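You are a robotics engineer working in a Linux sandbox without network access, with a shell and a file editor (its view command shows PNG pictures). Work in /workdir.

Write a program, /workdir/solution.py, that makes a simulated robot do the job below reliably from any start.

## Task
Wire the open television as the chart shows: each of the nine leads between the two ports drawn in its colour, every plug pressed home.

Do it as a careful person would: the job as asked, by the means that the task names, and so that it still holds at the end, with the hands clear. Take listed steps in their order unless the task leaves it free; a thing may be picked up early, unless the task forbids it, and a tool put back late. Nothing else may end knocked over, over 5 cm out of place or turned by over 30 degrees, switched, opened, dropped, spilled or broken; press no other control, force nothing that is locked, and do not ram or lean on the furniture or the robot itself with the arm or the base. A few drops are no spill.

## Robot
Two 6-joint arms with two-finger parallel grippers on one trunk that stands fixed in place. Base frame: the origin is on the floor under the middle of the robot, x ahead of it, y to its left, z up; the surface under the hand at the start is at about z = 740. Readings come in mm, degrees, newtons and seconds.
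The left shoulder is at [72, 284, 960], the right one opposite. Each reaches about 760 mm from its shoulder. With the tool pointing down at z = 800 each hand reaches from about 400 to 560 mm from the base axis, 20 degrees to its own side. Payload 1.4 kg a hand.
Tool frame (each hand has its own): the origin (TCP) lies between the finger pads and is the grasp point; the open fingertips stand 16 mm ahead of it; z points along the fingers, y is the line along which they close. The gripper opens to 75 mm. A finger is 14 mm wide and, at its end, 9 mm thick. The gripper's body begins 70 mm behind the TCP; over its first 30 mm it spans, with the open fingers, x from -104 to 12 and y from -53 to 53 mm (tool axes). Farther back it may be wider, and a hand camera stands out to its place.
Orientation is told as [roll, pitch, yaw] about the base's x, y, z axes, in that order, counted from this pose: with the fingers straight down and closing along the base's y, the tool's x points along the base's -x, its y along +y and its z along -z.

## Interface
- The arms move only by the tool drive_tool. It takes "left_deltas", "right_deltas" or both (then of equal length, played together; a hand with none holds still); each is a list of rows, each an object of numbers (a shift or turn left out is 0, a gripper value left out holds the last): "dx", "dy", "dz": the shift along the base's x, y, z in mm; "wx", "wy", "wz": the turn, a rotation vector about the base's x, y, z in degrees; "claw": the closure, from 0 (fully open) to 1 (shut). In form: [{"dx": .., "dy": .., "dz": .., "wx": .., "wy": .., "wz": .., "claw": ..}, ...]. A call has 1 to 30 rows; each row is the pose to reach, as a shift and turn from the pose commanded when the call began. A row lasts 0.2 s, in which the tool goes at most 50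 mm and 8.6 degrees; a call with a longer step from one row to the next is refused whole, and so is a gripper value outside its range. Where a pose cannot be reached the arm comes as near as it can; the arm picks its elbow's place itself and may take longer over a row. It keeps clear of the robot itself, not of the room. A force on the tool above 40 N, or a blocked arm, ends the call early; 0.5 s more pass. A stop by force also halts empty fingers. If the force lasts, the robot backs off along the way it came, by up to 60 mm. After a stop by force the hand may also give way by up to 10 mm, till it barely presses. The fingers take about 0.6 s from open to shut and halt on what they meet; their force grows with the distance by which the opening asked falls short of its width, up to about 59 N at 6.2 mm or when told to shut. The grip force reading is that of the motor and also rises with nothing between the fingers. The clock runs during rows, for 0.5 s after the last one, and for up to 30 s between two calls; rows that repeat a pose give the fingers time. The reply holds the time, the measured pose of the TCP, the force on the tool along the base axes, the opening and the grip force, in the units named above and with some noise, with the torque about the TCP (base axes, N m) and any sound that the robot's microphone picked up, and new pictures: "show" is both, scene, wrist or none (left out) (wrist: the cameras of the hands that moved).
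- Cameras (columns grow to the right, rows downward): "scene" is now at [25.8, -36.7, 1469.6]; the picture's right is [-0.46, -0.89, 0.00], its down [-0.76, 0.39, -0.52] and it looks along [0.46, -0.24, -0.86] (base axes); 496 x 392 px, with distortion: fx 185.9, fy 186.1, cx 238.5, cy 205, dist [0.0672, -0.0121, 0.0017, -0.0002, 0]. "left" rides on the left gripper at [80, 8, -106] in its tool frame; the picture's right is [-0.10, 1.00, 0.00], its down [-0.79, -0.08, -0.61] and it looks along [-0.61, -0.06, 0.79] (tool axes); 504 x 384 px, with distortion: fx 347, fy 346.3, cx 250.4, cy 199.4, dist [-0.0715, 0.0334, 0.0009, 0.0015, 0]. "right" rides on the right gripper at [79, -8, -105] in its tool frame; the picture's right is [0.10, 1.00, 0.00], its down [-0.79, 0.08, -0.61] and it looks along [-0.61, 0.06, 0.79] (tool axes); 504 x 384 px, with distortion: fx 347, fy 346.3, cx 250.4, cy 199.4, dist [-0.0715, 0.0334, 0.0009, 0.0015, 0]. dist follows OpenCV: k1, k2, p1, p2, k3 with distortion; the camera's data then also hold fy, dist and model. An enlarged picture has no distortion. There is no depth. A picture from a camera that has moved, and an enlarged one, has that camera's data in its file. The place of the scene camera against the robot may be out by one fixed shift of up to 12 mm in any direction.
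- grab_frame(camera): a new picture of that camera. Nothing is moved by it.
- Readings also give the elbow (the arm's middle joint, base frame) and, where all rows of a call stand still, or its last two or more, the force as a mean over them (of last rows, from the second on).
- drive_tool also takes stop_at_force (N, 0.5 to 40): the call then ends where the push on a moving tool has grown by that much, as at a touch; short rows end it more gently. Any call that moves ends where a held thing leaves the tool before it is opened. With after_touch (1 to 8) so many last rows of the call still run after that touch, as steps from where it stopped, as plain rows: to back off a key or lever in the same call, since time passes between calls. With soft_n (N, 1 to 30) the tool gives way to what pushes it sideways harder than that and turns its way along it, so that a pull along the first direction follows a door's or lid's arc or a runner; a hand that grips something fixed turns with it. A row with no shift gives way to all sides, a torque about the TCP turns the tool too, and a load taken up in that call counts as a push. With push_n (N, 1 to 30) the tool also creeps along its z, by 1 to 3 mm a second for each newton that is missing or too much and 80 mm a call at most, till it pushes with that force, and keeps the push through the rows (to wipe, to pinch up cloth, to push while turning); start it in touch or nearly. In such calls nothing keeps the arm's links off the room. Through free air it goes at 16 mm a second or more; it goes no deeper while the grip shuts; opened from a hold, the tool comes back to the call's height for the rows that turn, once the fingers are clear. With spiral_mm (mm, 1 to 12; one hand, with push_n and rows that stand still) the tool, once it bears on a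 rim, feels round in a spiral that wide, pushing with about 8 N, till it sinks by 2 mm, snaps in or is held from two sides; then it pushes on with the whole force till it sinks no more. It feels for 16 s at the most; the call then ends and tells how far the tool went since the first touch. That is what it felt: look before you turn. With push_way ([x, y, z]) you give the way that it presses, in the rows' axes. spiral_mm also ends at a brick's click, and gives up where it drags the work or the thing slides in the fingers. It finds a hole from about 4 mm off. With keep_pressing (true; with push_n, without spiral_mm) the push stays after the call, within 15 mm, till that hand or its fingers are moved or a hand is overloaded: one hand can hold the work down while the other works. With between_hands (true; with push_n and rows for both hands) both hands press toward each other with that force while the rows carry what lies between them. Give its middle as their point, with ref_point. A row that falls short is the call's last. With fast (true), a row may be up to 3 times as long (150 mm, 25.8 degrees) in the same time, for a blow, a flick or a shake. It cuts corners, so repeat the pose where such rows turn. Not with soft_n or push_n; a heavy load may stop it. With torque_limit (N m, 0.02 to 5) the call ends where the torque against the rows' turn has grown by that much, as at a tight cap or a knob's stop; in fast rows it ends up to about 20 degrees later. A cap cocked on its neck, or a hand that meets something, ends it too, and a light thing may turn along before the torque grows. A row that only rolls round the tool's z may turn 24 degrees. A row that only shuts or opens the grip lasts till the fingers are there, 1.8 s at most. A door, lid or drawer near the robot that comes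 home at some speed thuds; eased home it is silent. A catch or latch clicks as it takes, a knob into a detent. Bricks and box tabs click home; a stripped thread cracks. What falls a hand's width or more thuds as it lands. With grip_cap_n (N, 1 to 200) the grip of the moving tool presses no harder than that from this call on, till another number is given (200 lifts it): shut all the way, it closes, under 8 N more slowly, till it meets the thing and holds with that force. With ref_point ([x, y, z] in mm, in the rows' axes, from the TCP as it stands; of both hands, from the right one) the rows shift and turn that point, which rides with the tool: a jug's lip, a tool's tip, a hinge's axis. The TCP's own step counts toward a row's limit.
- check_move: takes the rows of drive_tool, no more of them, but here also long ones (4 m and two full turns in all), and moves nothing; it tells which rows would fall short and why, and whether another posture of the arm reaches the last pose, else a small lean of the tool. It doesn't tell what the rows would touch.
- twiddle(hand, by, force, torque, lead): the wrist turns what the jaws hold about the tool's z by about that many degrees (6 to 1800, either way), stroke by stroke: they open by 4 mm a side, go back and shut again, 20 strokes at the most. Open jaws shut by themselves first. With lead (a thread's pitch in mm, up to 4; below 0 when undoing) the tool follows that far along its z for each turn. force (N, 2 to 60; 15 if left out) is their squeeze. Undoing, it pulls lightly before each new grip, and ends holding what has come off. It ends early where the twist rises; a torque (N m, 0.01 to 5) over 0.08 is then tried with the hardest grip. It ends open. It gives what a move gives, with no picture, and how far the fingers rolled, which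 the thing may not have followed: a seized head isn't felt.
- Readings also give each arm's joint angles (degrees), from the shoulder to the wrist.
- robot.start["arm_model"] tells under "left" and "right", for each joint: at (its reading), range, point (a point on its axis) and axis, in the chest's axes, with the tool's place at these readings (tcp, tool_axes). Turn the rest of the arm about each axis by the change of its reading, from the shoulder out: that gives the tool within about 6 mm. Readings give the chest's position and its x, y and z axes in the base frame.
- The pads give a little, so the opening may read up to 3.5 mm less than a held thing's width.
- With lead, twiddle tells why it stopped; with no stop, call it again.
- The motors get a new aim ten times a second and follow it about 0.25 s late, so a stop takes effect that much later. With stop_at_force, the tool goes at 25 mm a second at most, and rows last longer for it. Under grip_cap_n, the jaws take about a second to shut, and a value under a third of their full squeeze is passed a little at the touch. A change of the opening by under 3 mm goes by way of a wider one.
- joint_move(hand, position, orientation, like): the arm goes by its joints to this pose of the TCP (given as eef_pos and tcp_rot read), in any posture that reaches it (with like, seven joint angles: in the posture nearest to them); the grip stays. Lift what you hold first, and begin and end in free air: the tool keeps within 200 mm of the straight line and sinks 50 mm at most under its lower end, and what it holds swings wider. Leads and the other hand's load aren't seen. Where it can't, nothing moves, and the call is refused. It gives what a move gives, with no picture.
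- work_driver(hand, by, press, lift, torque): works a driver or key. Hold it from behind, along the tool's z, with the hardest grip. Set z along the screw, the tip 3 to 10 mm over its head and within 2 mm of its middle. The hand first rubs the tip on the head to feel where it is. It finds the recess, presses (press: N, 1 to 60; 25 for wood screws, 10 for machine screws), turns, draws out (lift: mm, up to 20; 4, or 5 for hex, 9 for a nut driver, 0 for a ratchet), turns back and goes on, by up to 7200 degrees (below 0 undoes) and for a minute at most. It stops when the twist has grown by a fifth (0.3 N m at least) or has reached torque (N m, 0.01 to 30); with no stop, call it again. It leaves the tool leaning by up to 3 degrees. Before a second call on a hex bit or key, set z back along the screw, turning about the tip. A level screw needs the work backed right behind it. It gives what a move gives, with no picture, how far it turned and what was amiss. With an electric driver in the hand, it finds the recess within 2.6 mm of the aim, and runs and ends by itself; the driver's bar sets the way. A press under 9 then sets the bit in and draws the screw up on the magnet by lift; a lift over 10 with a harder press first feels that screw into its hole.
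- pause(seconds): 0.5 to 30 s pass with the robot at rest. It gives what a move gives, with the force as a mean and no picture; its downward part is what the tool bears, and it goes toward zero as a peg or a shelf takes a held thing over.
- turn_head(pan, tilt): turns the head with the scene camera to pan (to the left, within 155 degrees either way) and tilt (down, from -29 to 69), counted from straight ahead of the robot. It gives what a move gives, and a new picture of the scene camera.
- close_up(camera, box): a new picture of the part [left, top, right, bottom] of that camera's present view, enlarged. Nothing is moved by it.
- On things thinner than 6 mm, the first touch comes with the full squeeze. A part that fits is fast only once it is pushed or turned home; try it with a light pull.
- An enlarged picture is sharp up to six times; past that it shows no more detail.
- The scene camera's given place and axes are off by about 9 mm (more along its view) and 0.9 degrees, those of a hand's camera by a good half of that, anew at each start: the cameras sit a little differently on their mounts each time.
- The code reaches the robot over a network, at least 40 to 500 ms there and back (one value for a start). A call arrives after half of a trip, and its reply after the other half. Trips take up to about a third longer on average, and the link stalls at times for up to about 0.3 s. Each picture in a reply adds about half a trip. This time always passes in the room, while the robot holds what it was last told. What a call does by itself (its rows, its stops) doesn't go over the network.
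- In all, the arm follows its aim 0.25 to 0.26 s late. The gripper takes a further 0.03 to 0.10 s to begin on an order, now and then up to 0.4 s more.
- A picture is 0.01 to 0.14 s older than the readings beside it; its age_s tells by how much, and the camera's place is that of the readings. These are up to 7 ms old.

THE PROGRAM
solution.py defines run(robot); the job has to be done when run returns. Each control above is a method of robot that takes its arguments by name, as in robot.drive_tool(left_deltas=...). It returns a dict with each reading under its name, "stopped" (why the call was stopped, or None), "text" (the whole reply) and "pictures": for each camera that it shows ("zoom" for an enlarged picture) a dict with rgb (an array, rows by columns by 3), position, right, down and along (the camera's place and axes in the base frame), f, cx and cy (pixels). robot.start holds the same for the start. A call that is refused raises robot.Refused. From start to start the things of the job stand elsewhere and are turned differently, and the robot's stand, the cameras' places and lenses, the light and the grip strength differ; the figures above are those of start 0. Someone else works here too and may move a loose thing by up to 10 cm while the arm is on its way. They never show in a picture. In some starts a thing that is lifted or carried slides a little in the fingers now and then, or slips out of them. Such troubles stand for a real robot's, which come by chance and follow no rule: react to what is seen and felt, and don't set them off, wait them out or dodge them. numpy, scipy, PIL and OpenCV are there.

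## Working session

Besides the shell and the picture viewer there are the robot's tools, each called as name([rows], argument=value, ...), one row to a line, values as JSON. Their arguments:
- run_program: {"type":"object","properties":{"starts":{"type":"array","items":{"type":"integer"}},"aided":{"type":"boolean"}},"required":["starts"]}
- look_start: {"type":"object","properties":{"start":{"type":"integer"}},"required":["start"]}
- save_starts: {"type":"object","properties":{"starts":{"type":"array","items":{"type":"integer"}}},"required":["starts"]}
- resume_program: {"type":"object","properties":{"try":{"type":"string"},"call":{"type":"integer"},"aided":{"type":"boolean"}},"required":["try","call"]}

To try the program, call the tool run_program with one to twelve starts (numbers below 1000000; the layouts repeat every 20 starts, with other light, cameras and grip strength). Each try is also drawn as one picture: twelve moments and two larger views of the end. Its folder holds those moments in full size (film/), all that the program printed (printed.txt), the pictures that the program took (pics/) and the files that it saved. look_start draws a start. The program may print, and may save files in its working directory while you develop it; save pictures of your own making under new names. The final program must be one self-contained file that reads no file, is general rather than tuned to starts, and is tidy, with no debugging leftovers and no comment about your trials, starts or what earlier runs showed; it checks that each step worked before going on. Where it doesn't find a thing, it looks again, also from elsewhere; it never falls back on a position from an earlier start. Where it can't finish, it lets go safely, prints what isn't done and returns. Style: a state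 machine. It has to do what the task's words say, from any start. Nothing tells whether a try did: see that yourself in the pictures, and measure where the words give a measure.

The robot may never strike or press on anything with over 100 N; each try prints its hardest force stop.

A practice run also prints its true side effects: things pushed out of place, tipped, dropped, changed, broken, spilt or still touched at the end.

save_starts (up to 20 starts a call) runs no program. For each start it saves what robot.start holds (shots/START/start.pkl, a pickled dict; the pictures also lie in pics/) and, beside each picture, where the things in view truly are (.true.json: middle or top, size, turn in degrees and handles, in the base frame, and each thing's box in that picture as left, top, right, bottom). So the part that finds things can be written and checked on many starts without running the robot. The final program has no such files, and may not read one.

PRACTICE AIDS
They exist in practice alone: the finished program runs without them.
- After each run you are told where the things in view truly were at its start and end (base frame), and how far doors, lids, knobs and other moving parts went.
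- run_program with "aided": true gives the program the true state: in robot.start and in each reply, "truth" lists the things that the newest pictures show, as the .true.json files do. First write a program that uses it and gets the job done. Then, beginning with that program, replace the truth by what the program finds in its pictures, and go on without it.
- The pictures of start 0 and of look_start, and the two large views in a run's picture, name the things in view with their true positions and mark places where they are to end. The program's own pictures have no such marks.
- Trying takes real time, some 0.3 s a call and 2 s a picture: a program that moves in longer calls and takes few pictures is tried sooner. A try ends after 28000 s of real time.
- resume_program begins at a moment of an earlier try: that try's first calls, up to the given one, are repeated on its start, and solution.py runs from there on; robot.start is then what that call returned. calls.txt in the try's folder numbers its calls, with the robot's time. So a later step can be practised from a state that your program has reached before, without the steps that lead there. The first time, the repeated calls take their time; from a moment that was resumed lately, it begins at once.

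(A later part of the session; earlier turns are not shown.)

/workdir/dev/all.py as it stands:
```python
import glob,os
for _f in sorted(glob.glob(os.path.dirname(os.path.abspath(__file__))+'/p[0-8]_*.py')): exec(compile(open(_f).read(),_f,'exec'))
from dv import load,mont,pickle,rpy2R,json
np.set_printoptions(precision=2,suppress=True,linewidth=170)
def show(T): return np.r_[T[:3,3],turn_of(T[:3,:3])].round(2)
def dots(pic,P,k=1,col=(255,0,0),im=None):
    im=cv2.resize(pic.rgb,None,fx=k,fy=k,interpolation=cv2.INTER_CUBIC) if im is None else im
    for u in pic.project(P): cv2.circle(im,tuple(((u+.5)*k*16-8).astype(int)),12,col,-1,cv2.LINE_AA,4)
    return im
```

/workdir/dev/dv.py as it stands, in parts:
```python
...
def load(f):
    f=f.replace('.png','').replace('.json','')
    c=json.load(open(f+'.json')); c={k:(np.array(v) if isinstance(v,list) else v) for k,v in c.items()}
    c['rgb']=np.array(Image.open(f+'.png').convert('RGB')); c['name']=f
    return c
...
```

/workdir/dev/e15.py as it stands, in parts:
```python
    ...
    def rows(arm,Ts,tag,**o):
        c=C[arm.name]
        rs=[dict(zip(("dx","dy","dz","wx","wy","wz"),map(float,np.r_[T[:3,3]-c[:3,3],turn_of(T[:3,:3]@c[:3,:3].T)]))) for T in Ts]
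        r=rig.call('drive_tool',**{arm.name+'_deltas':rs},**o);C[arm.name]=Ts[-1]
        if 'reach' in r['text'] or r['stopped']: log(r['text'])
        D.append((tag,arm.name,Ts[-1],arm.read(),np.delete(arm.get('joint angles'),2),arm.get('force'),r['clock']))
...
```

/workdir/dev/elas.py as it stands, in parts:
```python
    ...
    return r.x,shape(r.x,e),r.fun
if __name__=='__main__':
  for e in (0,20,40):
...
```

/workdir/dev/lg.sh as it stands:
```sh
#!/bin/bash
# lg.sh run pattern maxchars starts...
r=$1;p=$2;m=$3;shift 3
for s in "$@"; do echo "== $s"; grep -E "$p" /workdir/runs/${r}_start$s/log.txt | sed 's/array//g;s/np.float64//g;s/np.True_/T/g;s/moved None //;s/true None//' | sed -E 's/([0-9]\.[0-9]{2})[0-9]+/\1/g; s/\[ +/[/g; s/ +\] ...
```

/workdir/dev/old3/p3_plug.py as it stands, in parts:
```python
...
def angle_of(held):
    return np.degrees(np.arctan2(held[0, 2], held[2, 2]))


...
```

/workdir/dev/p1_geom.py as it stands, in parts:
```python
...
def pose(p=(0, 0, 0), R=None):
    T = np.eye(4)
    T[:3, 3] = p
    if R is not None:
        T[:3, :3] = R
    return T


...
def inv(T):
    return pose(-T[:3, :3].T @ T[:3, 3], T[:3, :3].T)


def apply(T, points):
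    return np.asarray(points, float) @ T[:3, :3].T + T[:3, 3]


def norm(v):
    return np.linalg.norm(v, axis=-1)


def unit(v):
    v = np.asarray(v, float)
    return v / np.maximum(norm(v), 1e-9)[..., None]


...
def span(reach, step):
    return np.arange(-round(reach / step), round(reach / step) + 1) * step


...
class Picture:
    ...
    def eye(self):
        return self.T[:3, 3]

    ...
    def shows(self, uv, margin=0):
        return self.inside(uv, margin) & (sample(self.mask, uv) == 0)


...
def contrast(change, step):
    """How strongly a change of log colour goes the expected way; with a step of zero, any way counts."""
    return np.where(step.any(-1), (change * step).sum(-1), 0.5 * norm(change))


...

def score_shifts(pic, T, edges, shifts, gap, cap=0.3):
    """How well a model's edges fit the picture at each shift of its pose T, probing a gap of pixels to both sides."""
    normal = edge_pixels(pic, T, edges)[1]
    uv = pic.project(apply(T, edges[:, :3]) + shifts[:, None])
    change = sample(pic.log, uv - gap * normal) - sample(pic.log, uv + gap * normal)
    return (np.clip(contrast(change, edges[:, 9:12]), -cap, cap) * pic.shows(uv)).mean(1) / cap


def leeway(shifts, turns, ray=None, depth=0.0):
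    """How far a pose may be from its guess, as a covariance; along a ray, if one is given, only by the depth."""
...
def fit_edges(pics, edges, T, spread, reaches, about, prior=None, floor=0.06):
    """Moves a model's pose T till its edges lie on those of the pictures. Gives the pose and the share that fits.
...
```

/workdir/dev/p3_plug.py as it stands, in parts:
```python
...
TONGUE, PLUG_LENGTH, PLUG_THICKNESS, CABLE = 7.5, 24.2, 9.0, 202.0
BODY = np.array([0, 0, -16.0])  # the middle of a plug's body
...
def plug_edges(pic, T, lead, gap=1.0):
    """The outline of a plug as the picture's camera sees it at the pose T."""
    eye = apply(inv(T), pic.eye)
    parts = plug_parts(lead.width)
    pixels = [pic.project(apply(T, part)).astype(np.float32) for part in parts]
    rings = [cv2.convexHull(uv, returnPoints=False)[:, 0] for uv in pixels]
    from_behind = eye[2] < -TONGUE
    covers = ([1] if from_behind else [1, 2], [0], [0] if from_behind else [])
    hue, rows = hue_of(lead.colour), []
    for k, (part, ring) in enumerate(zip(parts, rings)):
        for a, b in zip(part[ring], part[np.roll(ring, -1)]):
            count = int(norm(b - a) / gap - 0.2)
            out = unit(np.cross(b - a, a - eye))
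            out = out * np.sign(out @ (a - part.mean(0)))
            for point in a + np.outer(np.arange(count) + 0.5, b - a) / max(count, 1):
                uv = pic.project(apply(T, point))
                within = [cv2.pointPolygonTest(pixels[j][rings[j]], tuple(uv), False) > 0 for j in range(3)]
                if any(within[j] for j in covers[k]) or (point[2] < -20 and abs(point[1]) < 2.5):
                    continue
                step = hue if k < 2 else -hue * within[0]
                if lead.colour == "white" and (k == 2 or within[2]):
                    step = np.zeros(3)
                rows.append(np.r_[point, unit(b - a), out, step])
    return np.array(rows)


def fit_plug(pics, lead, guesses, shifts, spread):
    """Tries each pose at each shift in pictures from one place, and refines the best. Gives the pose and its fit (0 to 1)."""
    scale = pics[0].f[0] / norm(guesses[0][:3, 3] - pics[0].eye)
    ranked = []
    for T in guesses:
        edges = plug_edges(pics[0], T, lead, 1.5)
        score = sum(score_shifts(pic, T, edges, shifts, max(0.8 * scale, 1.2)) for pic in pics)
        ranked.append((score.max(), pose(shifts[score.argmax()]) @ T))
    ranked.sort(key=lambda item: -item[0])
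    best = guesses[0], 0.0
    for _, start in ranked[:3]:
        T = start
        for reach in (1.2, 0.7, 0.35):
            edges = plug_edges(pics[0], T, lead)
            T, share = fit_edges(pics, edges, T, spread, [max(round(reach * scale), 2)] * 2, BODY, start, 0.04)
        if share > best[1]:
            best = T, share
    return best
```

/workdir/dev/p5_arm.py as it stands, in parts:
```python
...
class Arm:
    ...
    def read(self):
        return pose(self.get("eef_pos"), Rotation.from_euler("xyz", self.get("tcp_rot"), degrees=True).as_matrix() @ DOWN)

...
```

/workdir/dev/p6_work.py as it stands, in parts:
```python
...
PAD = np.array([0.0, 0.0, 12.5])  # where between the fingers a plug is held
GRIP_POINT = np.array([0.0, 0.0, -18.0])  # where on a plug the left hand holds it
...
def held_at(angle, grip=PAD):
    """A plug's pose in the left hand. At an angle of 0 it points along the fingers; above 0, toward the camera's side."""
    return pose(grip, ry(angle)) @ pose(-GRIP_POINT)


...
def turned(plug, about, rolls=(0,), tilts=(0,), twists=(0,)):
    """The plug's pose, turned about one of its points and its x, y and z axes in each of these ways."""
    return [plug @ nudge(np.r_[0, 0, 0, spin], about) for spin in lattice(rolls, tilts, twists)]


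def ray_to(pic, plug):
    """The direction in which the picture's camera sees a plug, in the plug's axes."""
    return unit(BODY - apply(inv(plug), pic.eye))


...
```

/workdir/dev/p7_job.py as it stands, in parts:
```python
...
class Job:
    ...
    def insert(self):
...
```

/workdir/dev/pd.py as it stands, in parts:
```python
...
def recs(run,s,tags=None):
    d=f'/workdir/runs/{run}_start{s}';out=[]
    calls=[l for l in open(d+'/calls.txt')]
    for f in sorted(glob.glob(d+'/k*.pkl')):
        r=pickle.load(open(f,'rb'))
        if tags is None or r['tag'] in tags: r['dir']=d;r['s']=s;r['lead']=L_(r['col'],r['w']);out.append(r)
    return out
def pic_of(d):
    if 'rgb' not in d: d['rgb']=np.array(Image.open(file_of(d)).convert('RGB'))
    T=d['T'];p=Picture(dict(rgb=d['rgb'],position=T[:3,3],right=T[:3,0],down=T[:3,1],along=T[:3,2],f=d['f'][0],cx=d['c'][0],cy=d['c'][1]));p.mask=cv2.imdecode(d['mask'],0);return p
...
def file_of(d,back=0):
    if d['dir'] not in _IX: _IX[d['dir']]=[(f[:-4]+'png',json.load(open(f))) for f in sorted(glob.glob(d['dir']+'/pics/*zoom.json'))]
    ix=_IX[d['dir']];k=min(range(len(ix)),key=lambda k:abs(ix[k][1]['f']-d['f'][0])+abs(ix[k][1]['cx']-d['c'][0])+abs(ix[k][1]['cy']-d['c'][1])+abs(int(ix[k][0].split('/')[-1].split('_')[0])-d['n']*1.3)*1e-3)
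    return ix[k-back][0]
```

View /workdir/dev/a.png

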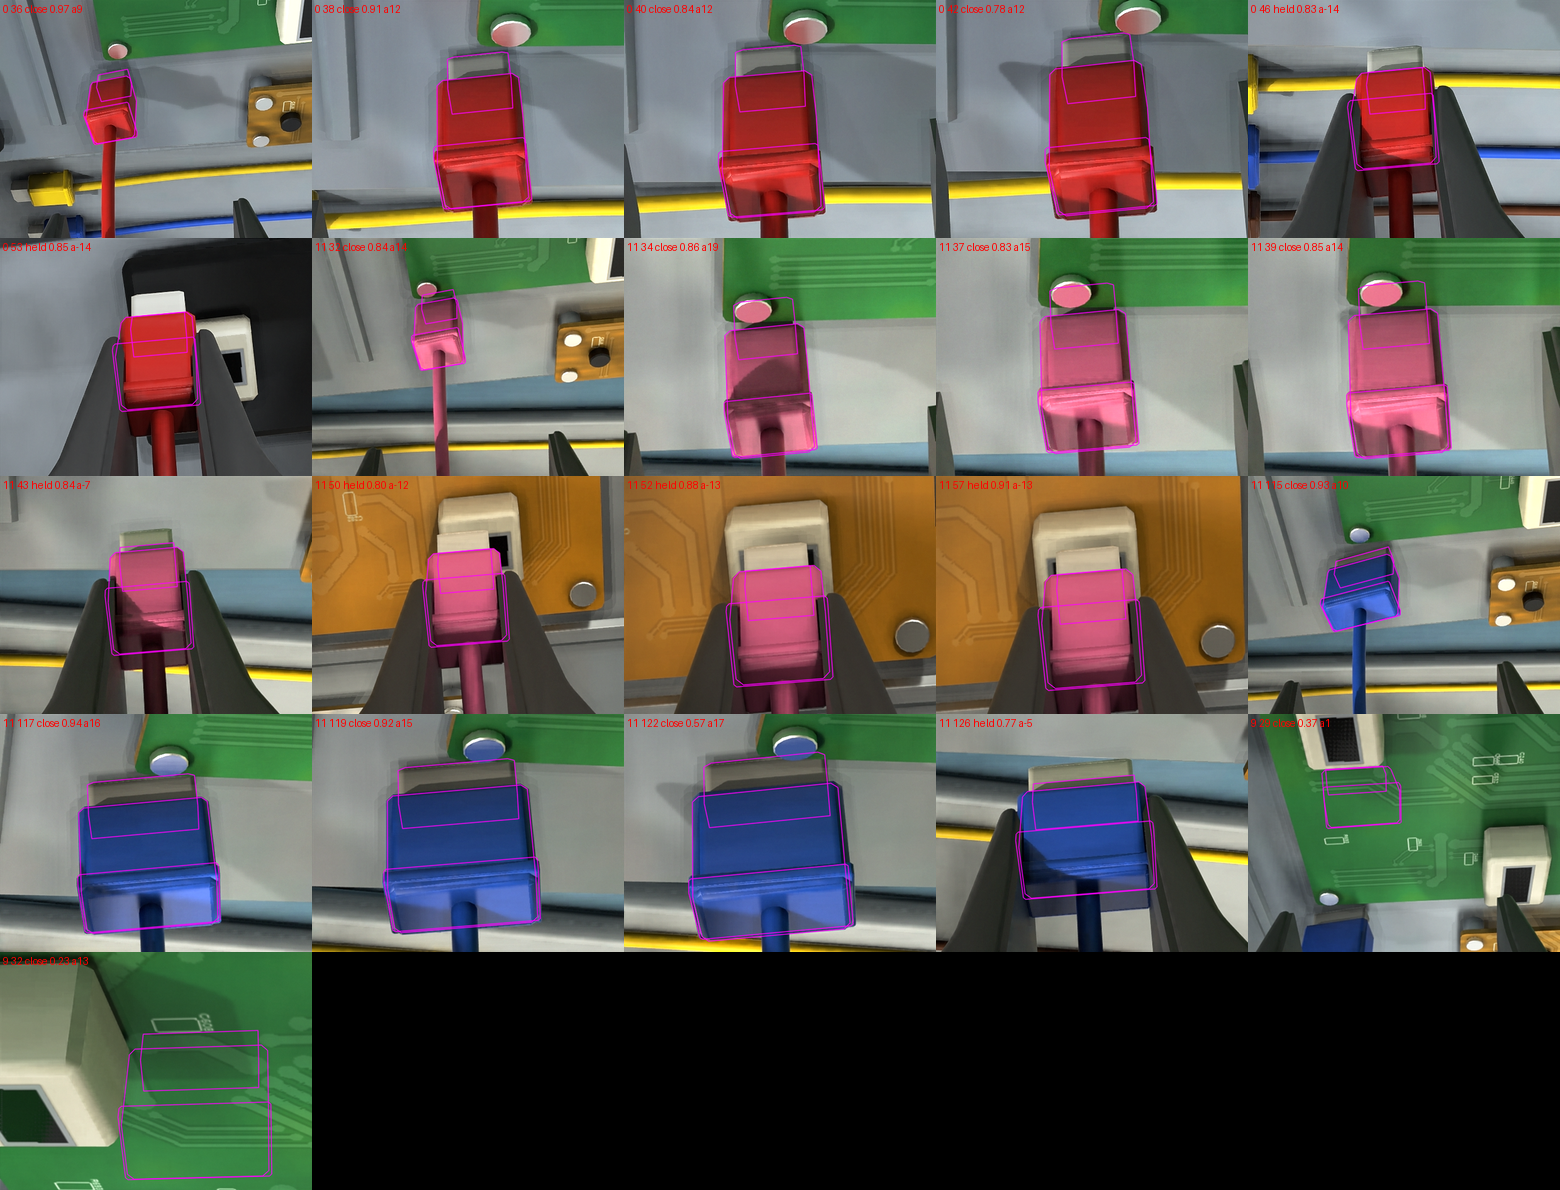

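```bash
cd /workdir/dev; sed -n '/^angle/,/SETBACK/p' ../runs/042_start9/log.txt | cut -c1-250 | tr -s ' ' | head -14;  W=150 ./lg.sh 042 'SETBACK|held|angle|stopped|reach|heard|slot|land|press|MISS|SEAT|meeting' 3800 13 19 2
```

```text
angle 15
 #26 l t=54 n=16 [ 63.9 -40.5 60.3 -19.3 -19.3 -88.3] F [ 0.4 -3.1 -0.4] w 50.0 
sight left 20 [22.8 16.7 -2.5 -0.9 -1.8 -2.6] 0.21
sight left 70 [ 26.1 17.5 -11.4 -1.1 0.1 -1.3] 0.21
sight left 130 [ 26.1 17.5 -11.4 -1.1 0.1 -1.3] 0.21
 #28 l t=58 n=11 [ 63.6 -41.6 56.3 -19.5 -19.5 -88.4] F [-0.4 0.5 -0.2] w 42.0 
 close 29 [ 53.1 -61.3 -17.7] tilt 25.25 hd -111.78 moved [ 10.5 -10.9 -2.2 8.4 -14. 6.3] sh 0.37 true 11
 #30 l t=63 n=13 [ 65.4 -36.1 45.4 -39.4 -25.3 -91. ] F [-1.9 5.8 10.7] w 41.6 
 #31 l t=66 n=12 [ 65.5 -36.5 43.9 -39.4 -24.9 -91. ] F [-3. 10.3 22. ] w 41.8 
 close 32 [ 58.1 -68.2 -17.7] tilt 27.95 hd -104.43 moved [-5.8 5.9 2. -2.7 -3.3 1.8] sh 0.23 true 11
 #33 l t=68 n=12 [ 60.4 -32.9 44.7 -40.2 -23.8 -90. ] F [-3. 5.1 4.5] w 40.1 stops so far: 1, the hardest at 51 N | stopped in row 3 (left hand): the force on the tool passed its limit at 51 N (the readings are from after the stop); the commande
SETBACK take the move was stopped (stopped in row 3 (left hand): the force on the tool passed its limit at 51 N (the readings are from after the stop); the commanded pose is now the measured one)
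angle 0
 #61 l t=130 n=15 [ 69.1 -57.1 63.5 -6.7 -8.5 -91. ] F [-2.5 5.6 -0.1] w 50.4 stops so far: 1, the hardest at 51 N
== 13
 land [0.7 0.2 2.]; held 23 a -90.67 grip [18.9 0.3 12.3] moved [0.1 0.3 -0.3] sh 1.0 tilt 76.05 true 76;angle 15; held 40 a 13.41 grip [0.6 0.2 12.5] moved [-0.3 0.1 0.5] sh 0.92 tilt 14.12 true 14;meeting [-60. -25. 0.] 6.0 24.0; held 47 a 13.15 grip [0.5 0.2 12.7] moved [-0.2 0.1 0.1] sh 0.98 tilt 0.82 true 1; held 50 a 18.29 grip [0.6 0.1 12.9] moved [1.6 -0.1 0.1] sh 0.53 tilt 5.1 true 1; slot 50 [-0.2 -0.7 -0.1] sh 1.0; land [-1.9 1. 0.1]; land [-1.6 1.3 -0.]; land [-1.6 0.9 -0.4]; press 3 -2.84 False; #57 l t=108 n=7 [162.7 58.4 20.5 0.5 -17.4 0.3] F [-1.7 1.3 12.9] w 16.5 heard: snap; press 14.0 -9.96 True;SEATED blue 13; held 75 a 25.05 grip [-0.9 0.2 14.7] moved [0.1 0.2 0.2] sh 0.76 tilt 24.73 true 24; held 85 a 24.46 grip [-1.1 0.1 15.2] moved [-0.6 0. 0.4] sh 0.81 tilt 0.74 true 1; held 88 a 31.21 grip [-1.5 0.1 15.2] moved [1.8 -0. -0.3] sh 0.73 tilt 6.61 true 1; slot 88 [0.1 0.4 0.1] sh 1.0; land [-0.8 -0.3 0.2]; press 3 -2.55 False; #91 l t=167 n=7 [203.3 126.9 19.4 -0.3 -30.5 -0.3] F [-0.3 0.2 13.5] w 16.6 heard: snap; press 14.0 -10.91 True;SEATED blue 16; land [1.4 0.7 2.3]; land [0.8 0.8 2.4]; held 114 a -86.29 grip [20.1 0.4 11.4] moved [0.5 0.4 -1.2] sh 0.98 tilt 71.61 true 75;angle 3; held 131 a -11.37 grip [2. 0.3 14.5] moved [-2.7 0.2 0.9] sh 0.81 tilt 36.31 true 19;meeting [-60. -25. 0.] 6.0 9.0; held 138 a -11.56 grip [2. 0.3 14.6] moved [-0.1 -0. 0.1] sh 0.9 tilt 1.1 true 17; held 140 a -11.79 grip [2.1 0.3 14.6] moved [-0. -0. 0.] sh 0.91 tilt 0.46 true 17; slot 140 [-0.5 0.7 -0.2] sh 0.86; land [-0.1 -1.6 1.2]; land [0.2 -0.6 1.3]; press 3 -0.86 False; #145 l t=269 n=7 [7. -1.9 24.8 0.1 10.9 -0.6] F [-3.3 -1.1 14.9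] w 9.6 heard: snap; press 14.0 -7.22 True;SEATED green 0; held 162 a 2.56 grip [0.3 0.3 13.9] moved [-1.5 0.2 0.2] sh 0.7 tilt 37.43 true 30; held 172 a 9.24 grip [-0.3 0.6 13.7] moved [1.6 0.4 -0.4] sh 0.66 tilt 6.6 true 7; held 175 a 10.3 grip [0.1 0.3 13.9] moved [0.6 -0.2 0.3] sh 0.42 tilt 0.97 true 1; slot 175 [-0.1 -0.1 -0.1] sh 0.81; land [-0.5 0.2 0.7]; press 3 -1.36 False; #178 l t=325 n=7 [66.8 6.3 22.6 -0.1 -10.1 -0.] F [-1.4 0.9 12.8] w 9.5 heard: snap; press 14.0 -9.05 True;SEATED green 4;

== 19
 land [1.9 0.2 2.8]; land [1.5 -0. 2.7]; land [-0.5 -0.2 2.8]; held 27 a -91.16 grip [18. 0.2 13.2] moved [0.8 0.2 0.4] sh 1.0 tilt 75.54 true 75;angle 0; held 45 a -12.66 grip [2.7 -0.6 14.9] moved [-0.7 -0.6 1.6] sh 0.8 tilt 16.09 true 1;meeting [-60. -45. 0.] -0.47 12.0; held 53 a -12.27 grip [3.3 -0.6 15.2] moved [0.8 -0. 0.2] sh 0.76 tilt 5.01 true 13; held 56 a -12.41 grip [3.3 -0.6 15.2] moved [0. -0. -0.] sh 0.8 tilt 0.22 true 18; slot 56 [-5.4 -5.2 -1.5] sh 0.23; held 61 a -12.42 grip [3.3 -0.6 15.2] moved [0. -0. -0.] sh 0.78 tilt 0.43 true 19; slot 61 [0.3 -5.1 0.4] sh 0.67; land [0.5 1.1 0.5]; land [1.3 0.9 -0.]; land [1.3 1.1 -0.]; press 3 -6.37 False; press 14.0 -8.68 False; press 22 -11.85 False; press 2 -8.29 False; MISS touched -6.37 now [5.1 0.3 -3.6]; held 75 a -12.5 grip [5.9 -0. 10.9] moved [0. 0.2 -0.] sh 0.76 tilt 0.48 true 26; slot 75 [-0.4 5.6 -0.5] sh 0.73; land [1.5 -2. 0.6]; land [0.6 -1.5 1.1]; land [0.4 -1.1 0.6]; press 3 -4.41 False; press 14.0 -8.42 False; #83 l t=156 n=5 [12.8 285.6 16.8 -0.3 10.5 -0.2] F [-4.8 -2.4 23.9] w 12.8 heard: snap; press 22 -10.84 True;SEATED brown 3; #86 l t=160 n=6 [9.3 289.9 99.4 0.2 12.3 0.3] F [-4.8 -1.2 -5.5] w 29.7 heard: pop; #91 l t=169 n=13 [-7. 294.2 197.5 -5.6 -53.6 -57.] F [9.9 -0.7 -18.1] w 37.4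 left hand out of reach, approached as far as the arm can: row 1 (row 1: ; #93 l t=171 n=14 [-6.6 289.8 197.5 -6.2 -53.6 -57.4] F [8. 1. -14.6] w 37.4 left hand out of reach, approached as far as the arm can: row 1 (row 1: j; #94 l t=172 n=13 [-8. 283.2 192.9 -7.8 -53.4 -57.2] F [11.3 3.8 -12.4] w 37.4 left hand out of reach, approached as far as the arm can: row 1 (row 1:; #96 l t=173 n=14 [-6.6 279.4 189.2 -8.7 -54. -57.7] F [8.8 2.8 -13.5] w 37.3 left hand out of reach, approached as far as the arm can: row 1 (row 1: ; #97 l t=174 n=13 [-5.6 273.9 183.8 -10.7 -54.8 -58.5] F [10.1 3.1 -11.8] w 37.3 left hand out of reach, approached as far as the arm can: row 1 (row ; #99 l t=176 n=25 [-6.2 270.7 179.1 -11.7 -55.1 -58.9] F [9.4 3. -12.1] w 36.5 left hand out of reach, approached as far as the arm can: row 2 (row 2:; #100 l t=176 n=24 [-5.3 267.6 176.7 -12.7 -55.8 -59.8] F [10.1 5.4 -11.3] w 36.5 left hand out of reach, approached as far as the arm can: row 2 (row;SETBACK hand_over the fingers missed its plug; #105 l t=180 n=6 [-6.8 264.1 175.9 -13.9 -55. -60.] F [7.9 4. -17.2] w 27.4 left hand out of reach, approached as far as the arm can: row 1 (row 1: j; #108 l t=186 n=14 [0.9 167.4 128.9 -15. -12.4 -10.] F [-6.2 6.2 3.1] w 28.8 left hand out of reach, approached as far as the arm can: row 11 (row 11:; land [1. -0.6 2.6]; held 126 a -90.81 grip [19.5 -0.1 13.1] moved [0.8 0.1 0.3] sh 1.0 tilt 74.88 ;angle 15; #139 l t=258 n=15 [93.1 -39.8 18.1 -50.6 -50.7 -76.6] F [-0.8 0.3 2.1] w 41.6 stops so far: 1, the hardest at 43 N | stopped in row 3 (left hand): th;SETBACK take the move was stopped (stopped in row 3 (left hand): the force on the tool passed its limit at 43 N (the readings are from after the stop);

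== 2
 land [2.2 -0.9 4.1]; land [2.1 -0.4 4.2]; land [2. 0.8 4.2]; held 28 a -90.46 grip [20.5 0.3 13.4] moved [1.3 0.6 -1.1] sh 0.86 tilt 76.09 true 75;angle 12; held 47 a -13.3 grip [3.1 -0.1 14.9] moved [-5.5 0. 0.7] sh 0.83 tilt 38.39 true 13;meeting [-60. -35. 0.] 5.5 21.0; held 54 a -13.44 grip [3.3 0. 14.7] moved [0.1 0.1 -0.3] sh 0.81 tilt 1.35 true 27; held 57 a -13.59 grip [3.3 0.2 14.7] moved [-0. 0.2 0.] sh 0.79 tilt 0.59 true 27; slot 57 [-0.3 0.3 -0.1] sh 1.0; land [-1.5 -1.7 0.8]; land [-2.9 0.2 1.7]; land [-1.3 -0.3 1.]; press 3 -2.15 False; press 14.0 -3.89 False; press 2 -2.09 False; MISS touched -2.15 now [-1.4 0.2 0.1]; held 70 a -13.59 grip [4.5 0.1 12.7] moved [-0. -0.1 -0.] sh 0.87 tilt 0.66 true 27; slot 70 [0.6 -5.6 0.4] sh 0.34; held 75 a -13.62 grip [4.5 -0. 12.7] moved [-0. -0.1 -0.] sh 0.83 tilt 0.41 true 26; slot 75 [-0.6 0.3 -0.2] sh 0.7; land [1.6 -1. 1.]; land [2. -0.5 0.8]; land [1.1 -0.1 1.3]; press 3 -0.39 False; press 14.0 -3.56 False; #83 l t=164 n=5 [10. 286.1 23.3 -0.9 12.3 -0.7] F [-4.7 -5.6 28.5] w 12.7 heard: snap; press 22 -6.17 True;SEATED brown 3; #87 l t=173 n=14 [28.6 296.7 144.3 -31.7 -55.6 -48.2] F [-0.4 -2.2 0.7] w 59.9 heard: pop;SETBACK hand_over the fingers missed its plug; land [0.8 -0.1 3.2]; held 124 a -93.51 grip [19. 0.6 13.4] moved [0.3 0.5 -0.2] sh 0.96 tilt 78.77 ;angle 15; held 142 a -13.87 grip [2.6 -0.1 14.] moved [-5.2 -0. 0.4] sh 0.86 tilt 35.56 ;SETBACK carry its plug sits badly in the hand;
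```

```bash
cd /workdir/dev; python - <<'E'
s=open('p1_geom.py').read()
def rep(a,b):
    global s
    assert s.count(a)>=1,a
    s=s.replace(a,b)
rep('''def score_shifts(pic, T, edges, shifts, gap, cap=0.3):
    """How well a model's edges fit the picture at each shift of its pose T, probing a gap of pixels to both sides."""''','''def score_shifts(pic, T, edges, shifts, gap, cap=0.3, toll=0.0):
    """How many of a model's edge points fit the picture at each shift of its pose T, less a toll for each that shows.

    The colours are probed a gap of pixels to both sides, and their contrast counts up to the cap.
    """''')
rep("return (np.clip(contrast(change, edges[:, 9:12]), -cap, cap) * pic.shows(uv)).mean(1) / cap","return ((np.clip(contrast(change, edges[:, 9:12]) / cap, -1, 1) - toll) * pic.shows(uv)).sum(1)")
open('p1_geom.py','w').write(s)
s=open('p3_plug.py').read()
a=s.index('def fit_plug');s=s[:a]+'''def fit_plug(pics, lead, guesses, shifts, spread):
    """Tries each pose at each shift in pictures from one place, and refines the best. Gives the pose and its fit (0 to 1)."""
    scale = pics[0].f[0] / norm(guesses[0][:3, 3] - pics[0].eye)

    def evidence(T, shifts, gap):
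        edges = plug_edges(pics[0], T, lead, gap)
        return gap * np.mean([score_shifts(pic, T, edges, shifts, max(GAPK * gap * scale, 1.2), CAP, TOLL) for pic in pics], 0)

    ranked = []
    for T in guesses:
        score = evidence(T, shifts, 1.5)
        ranked.append((score.max(), pose(shifts[score.argmax()]) @ T))
    fits = []
    for _, start in sorted(ranked, key=lambda item: -item[0])[:4]:
        T = start
        for reach in (1.2, 0.7, 0.35):
            edges = plug_edges(pics[0], T, lead)
            T, share = fit_edges(pics, edges, T, spread, [max(round(reach * scale), 2)] * 2, BODY, start, 0.04)
        fits.append((evidence(T, np.zeros((1, 3)), 0.5)[0], T, share))
    return max(fits, key=lambda fit: fit[0])[1:]
GAPK,CAP,TOLL,INNER=0.5,0.3,0.2,0
'''
rep('''    return np.array(rows)


def fit_plug''','''    side = np.sign(eye[0])
    if INNER and eye[2] < -PLUG_LENGTH - 20 and abs(eye[0]) > 20:
        for y in np.arange(1.2 - lead.width / 2, lead.width / 2 - 1, gap):
            rows.append(np.r_[side * INNER[0], y, INNER[1], 0, 1, 0, 0, 0, -1, 0, 0, 0])
    return np.array(rows)


def fit_plug''')
open('p3_plug.py','w').write(s)
E
cat > ev.py <<'E'
import sys
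from pd import *
import all as A
def views(d):
    p=pic_of(d);out=[p];f=file_of(d,1);j=json.load(open(f[:-3]+'json'))
    if abs(j['f']-d['f'][0])<8 and abs(j['cx']-d['c'][0])<8 and abs(j['cy']-d['c'][1])<8:
        e=dict(d,rgb=np.array(Image.open(f).convert('RGB')),f=[j['f']],c=[j['cx'],j['cy']]);out.insert(0,pic_of(e))
    return out
def fit(pics,lead,H,slide,angles,depth):
    ray=ray_to(pics[0],H);across=H[:3,:3]@unit(np.cross(ray,[0,1,0]))
    shifts=np.array([a*across+[0,b,0] for a in span(slide,0.25) for b in span(1.5,0.5)])
    return fit_plug(pics,lead,turned(H,apply(inv(H),PAD),tilts=angles),shifts,leeway((2,1,2),(0.7,3,0.7),ray,depth))
if __name__=='__main__':
  C=[]
  for s in (0,2,9,11,13,19):
    for d in recs('042',s,['held']):
        if angle_of(d['guess'])>-50:
            v=views(d)
            if len(v)==2 or not os.path.exists(d['dir']+f"/k{d['n']:04d}slot.pkl"): C.append((d,v))
  for par in [(0.5,0.3,0.2,0),(0.5,0.3,0.2,(4.5,-23.4)),(0.5,0.2,0.3,(4.1,-23.8))]:
    A.GAPK,A.CAP,A.TOLL,A.INNER=par;o=[]
    for d,v in C:
        H=held_at(15,apply(d['guess'],GRIP_POINT)*[0,1,0]+PAD);H,sh=fit(v,d['lead'],H,7,span(28,4),1.0);W=d['tool']@H
        o.append(f"{d['s']}/{d['n']}{d['col'][:2]}{len(v)} a{angle_of(H):.0f} t{np.degrees(np.arccos(-W[2,2])):.0f}/{d['truth'] and d['truth'][2]} {sh:.2f}".replace('/None',''))
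    print(par,' | '.join(o))
E
python ev.py
```

```text
(0.5, 0.3, 0.2, 0) 0/46re2 a-14 t39 0.87 | 0/53re2 a11 t28 0.85 | 2/47br2 a-13 t38/13 0.83 | 2/54br2 a12 t26/27 0.91 | 2/142pu2 a-14 t35 0.84 | 11/43pi2 a-7 t29 0.84 | 11/50pi2 a10 t18 0.84 | 11/57pi2 a-12 t0 0.88 | 11/67pi2 a-12 t0 0.91 | 11/72pi2 a-12 t1 0.91 | 11/81pi2 a-12 t0 0.84 | 11/126bl2 a16 t12/13 0.62 | 13/40bl2 a-12 t39/14 0.78 | 13/47bl2 a13 t1/1 0.93 | 13/75bl1 a-12 t61/24 0.75 | 13/85bl2 a-11 t36/1 0.83 | 13/131gr2 a-11 t36/19 0.81 | 13/138gr2 a44 t55/17 0.64 | 13/162gr1 a26 t14/30 0.50 | 13/172gr2 a9 t6/7 0.61 | 19/45br2 a-13 t16/1 0.80 | 19/53br2 a6 t14/13 0.84 | 19/61br2 a40 t53/19 0.71
(0.5, 0.3, 0.2, (4.5, -23.4)) 0/46re2 a12 t13 0.84 | 0/53re2 a11 t28 0.89 | 2/47br2 a12 t13/13 0.89 | 2/54br2 a11 t26/27 0.88 | 2/142pu2 a-14 t36 0.69 | 11/43pi2 a-11 t33 0.67 | 11/50pi2 a10 t18 0.81 | 11/57pi2 a18 t31 0.65 | 11/67pi2 a18 t31 0.63 | 11/72pi2 a18 t31 0.64 | 11/81pi2 a18 t31 0.68 | 11/126bl2 a24 t5/13 0.80 | 13/40bl2 a13 t14/14 0.89 | 13/47bl2 a13 t1/1 0.94 | 13/75bl1 a23 t26/24 0.74 | 13/85bl2 a24 t1/1 0.77 | 13/131gr2 a-11 t36/19 0.62 | 13/138gr2 a8 t18/17 0.45 | 13/162gr1 a31 t9/30 0.41 | 13/172gr2 a8 t5/7 0.62 | 19/45br2 a6 t2/1 0.69 | 19/53br2 a6 t14/13 0.86 | 19/61br2 a15 t27/19 0.66
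(0.5, 0.2, 0.3, (4.1, -23.8)) 0/46re2 a10 t14 0.81 | 0/53re2 a13 t30 0.65 | 2/47br2 a16 t9/13 0.70 | 2/54br2 a12 t27/27 0.84 | 2/142pu2 a8 t14 0.64 | 11/43pi2 a12 t10 0.79 | 11/50pi2 a9 t16 0.61 | 11/57pi2 a15 t28 0.62 | 11/67pi2 a15 t28 0.59 | 11/72pi2 a15 t29 0.61 | 11/81pi2 a15 t28 0.74 | 11/126bl2 a15 t13/13 0.86 | 13/40bl2 a11 t17/14 0.66 | 13/47bl2 a13 t1/1 0.86 | 13/75bl1 a25 t25/24 0.65 | 13/85bl2 a24 t1/1 0.75 | 13/131gr2 a3 t22/19 0.76 | 13/138gr2 a6 t17/17 0.73 | 13/162gr1 a11 t29/30 0.61 | 13/172gr2 a12 t9/7 0.54 | 19/45br2 a4 t1/1 0.71 | 19/53br2 a7 t15/13 0.68 | 19/61br2 a12 t24/19 0.67
```

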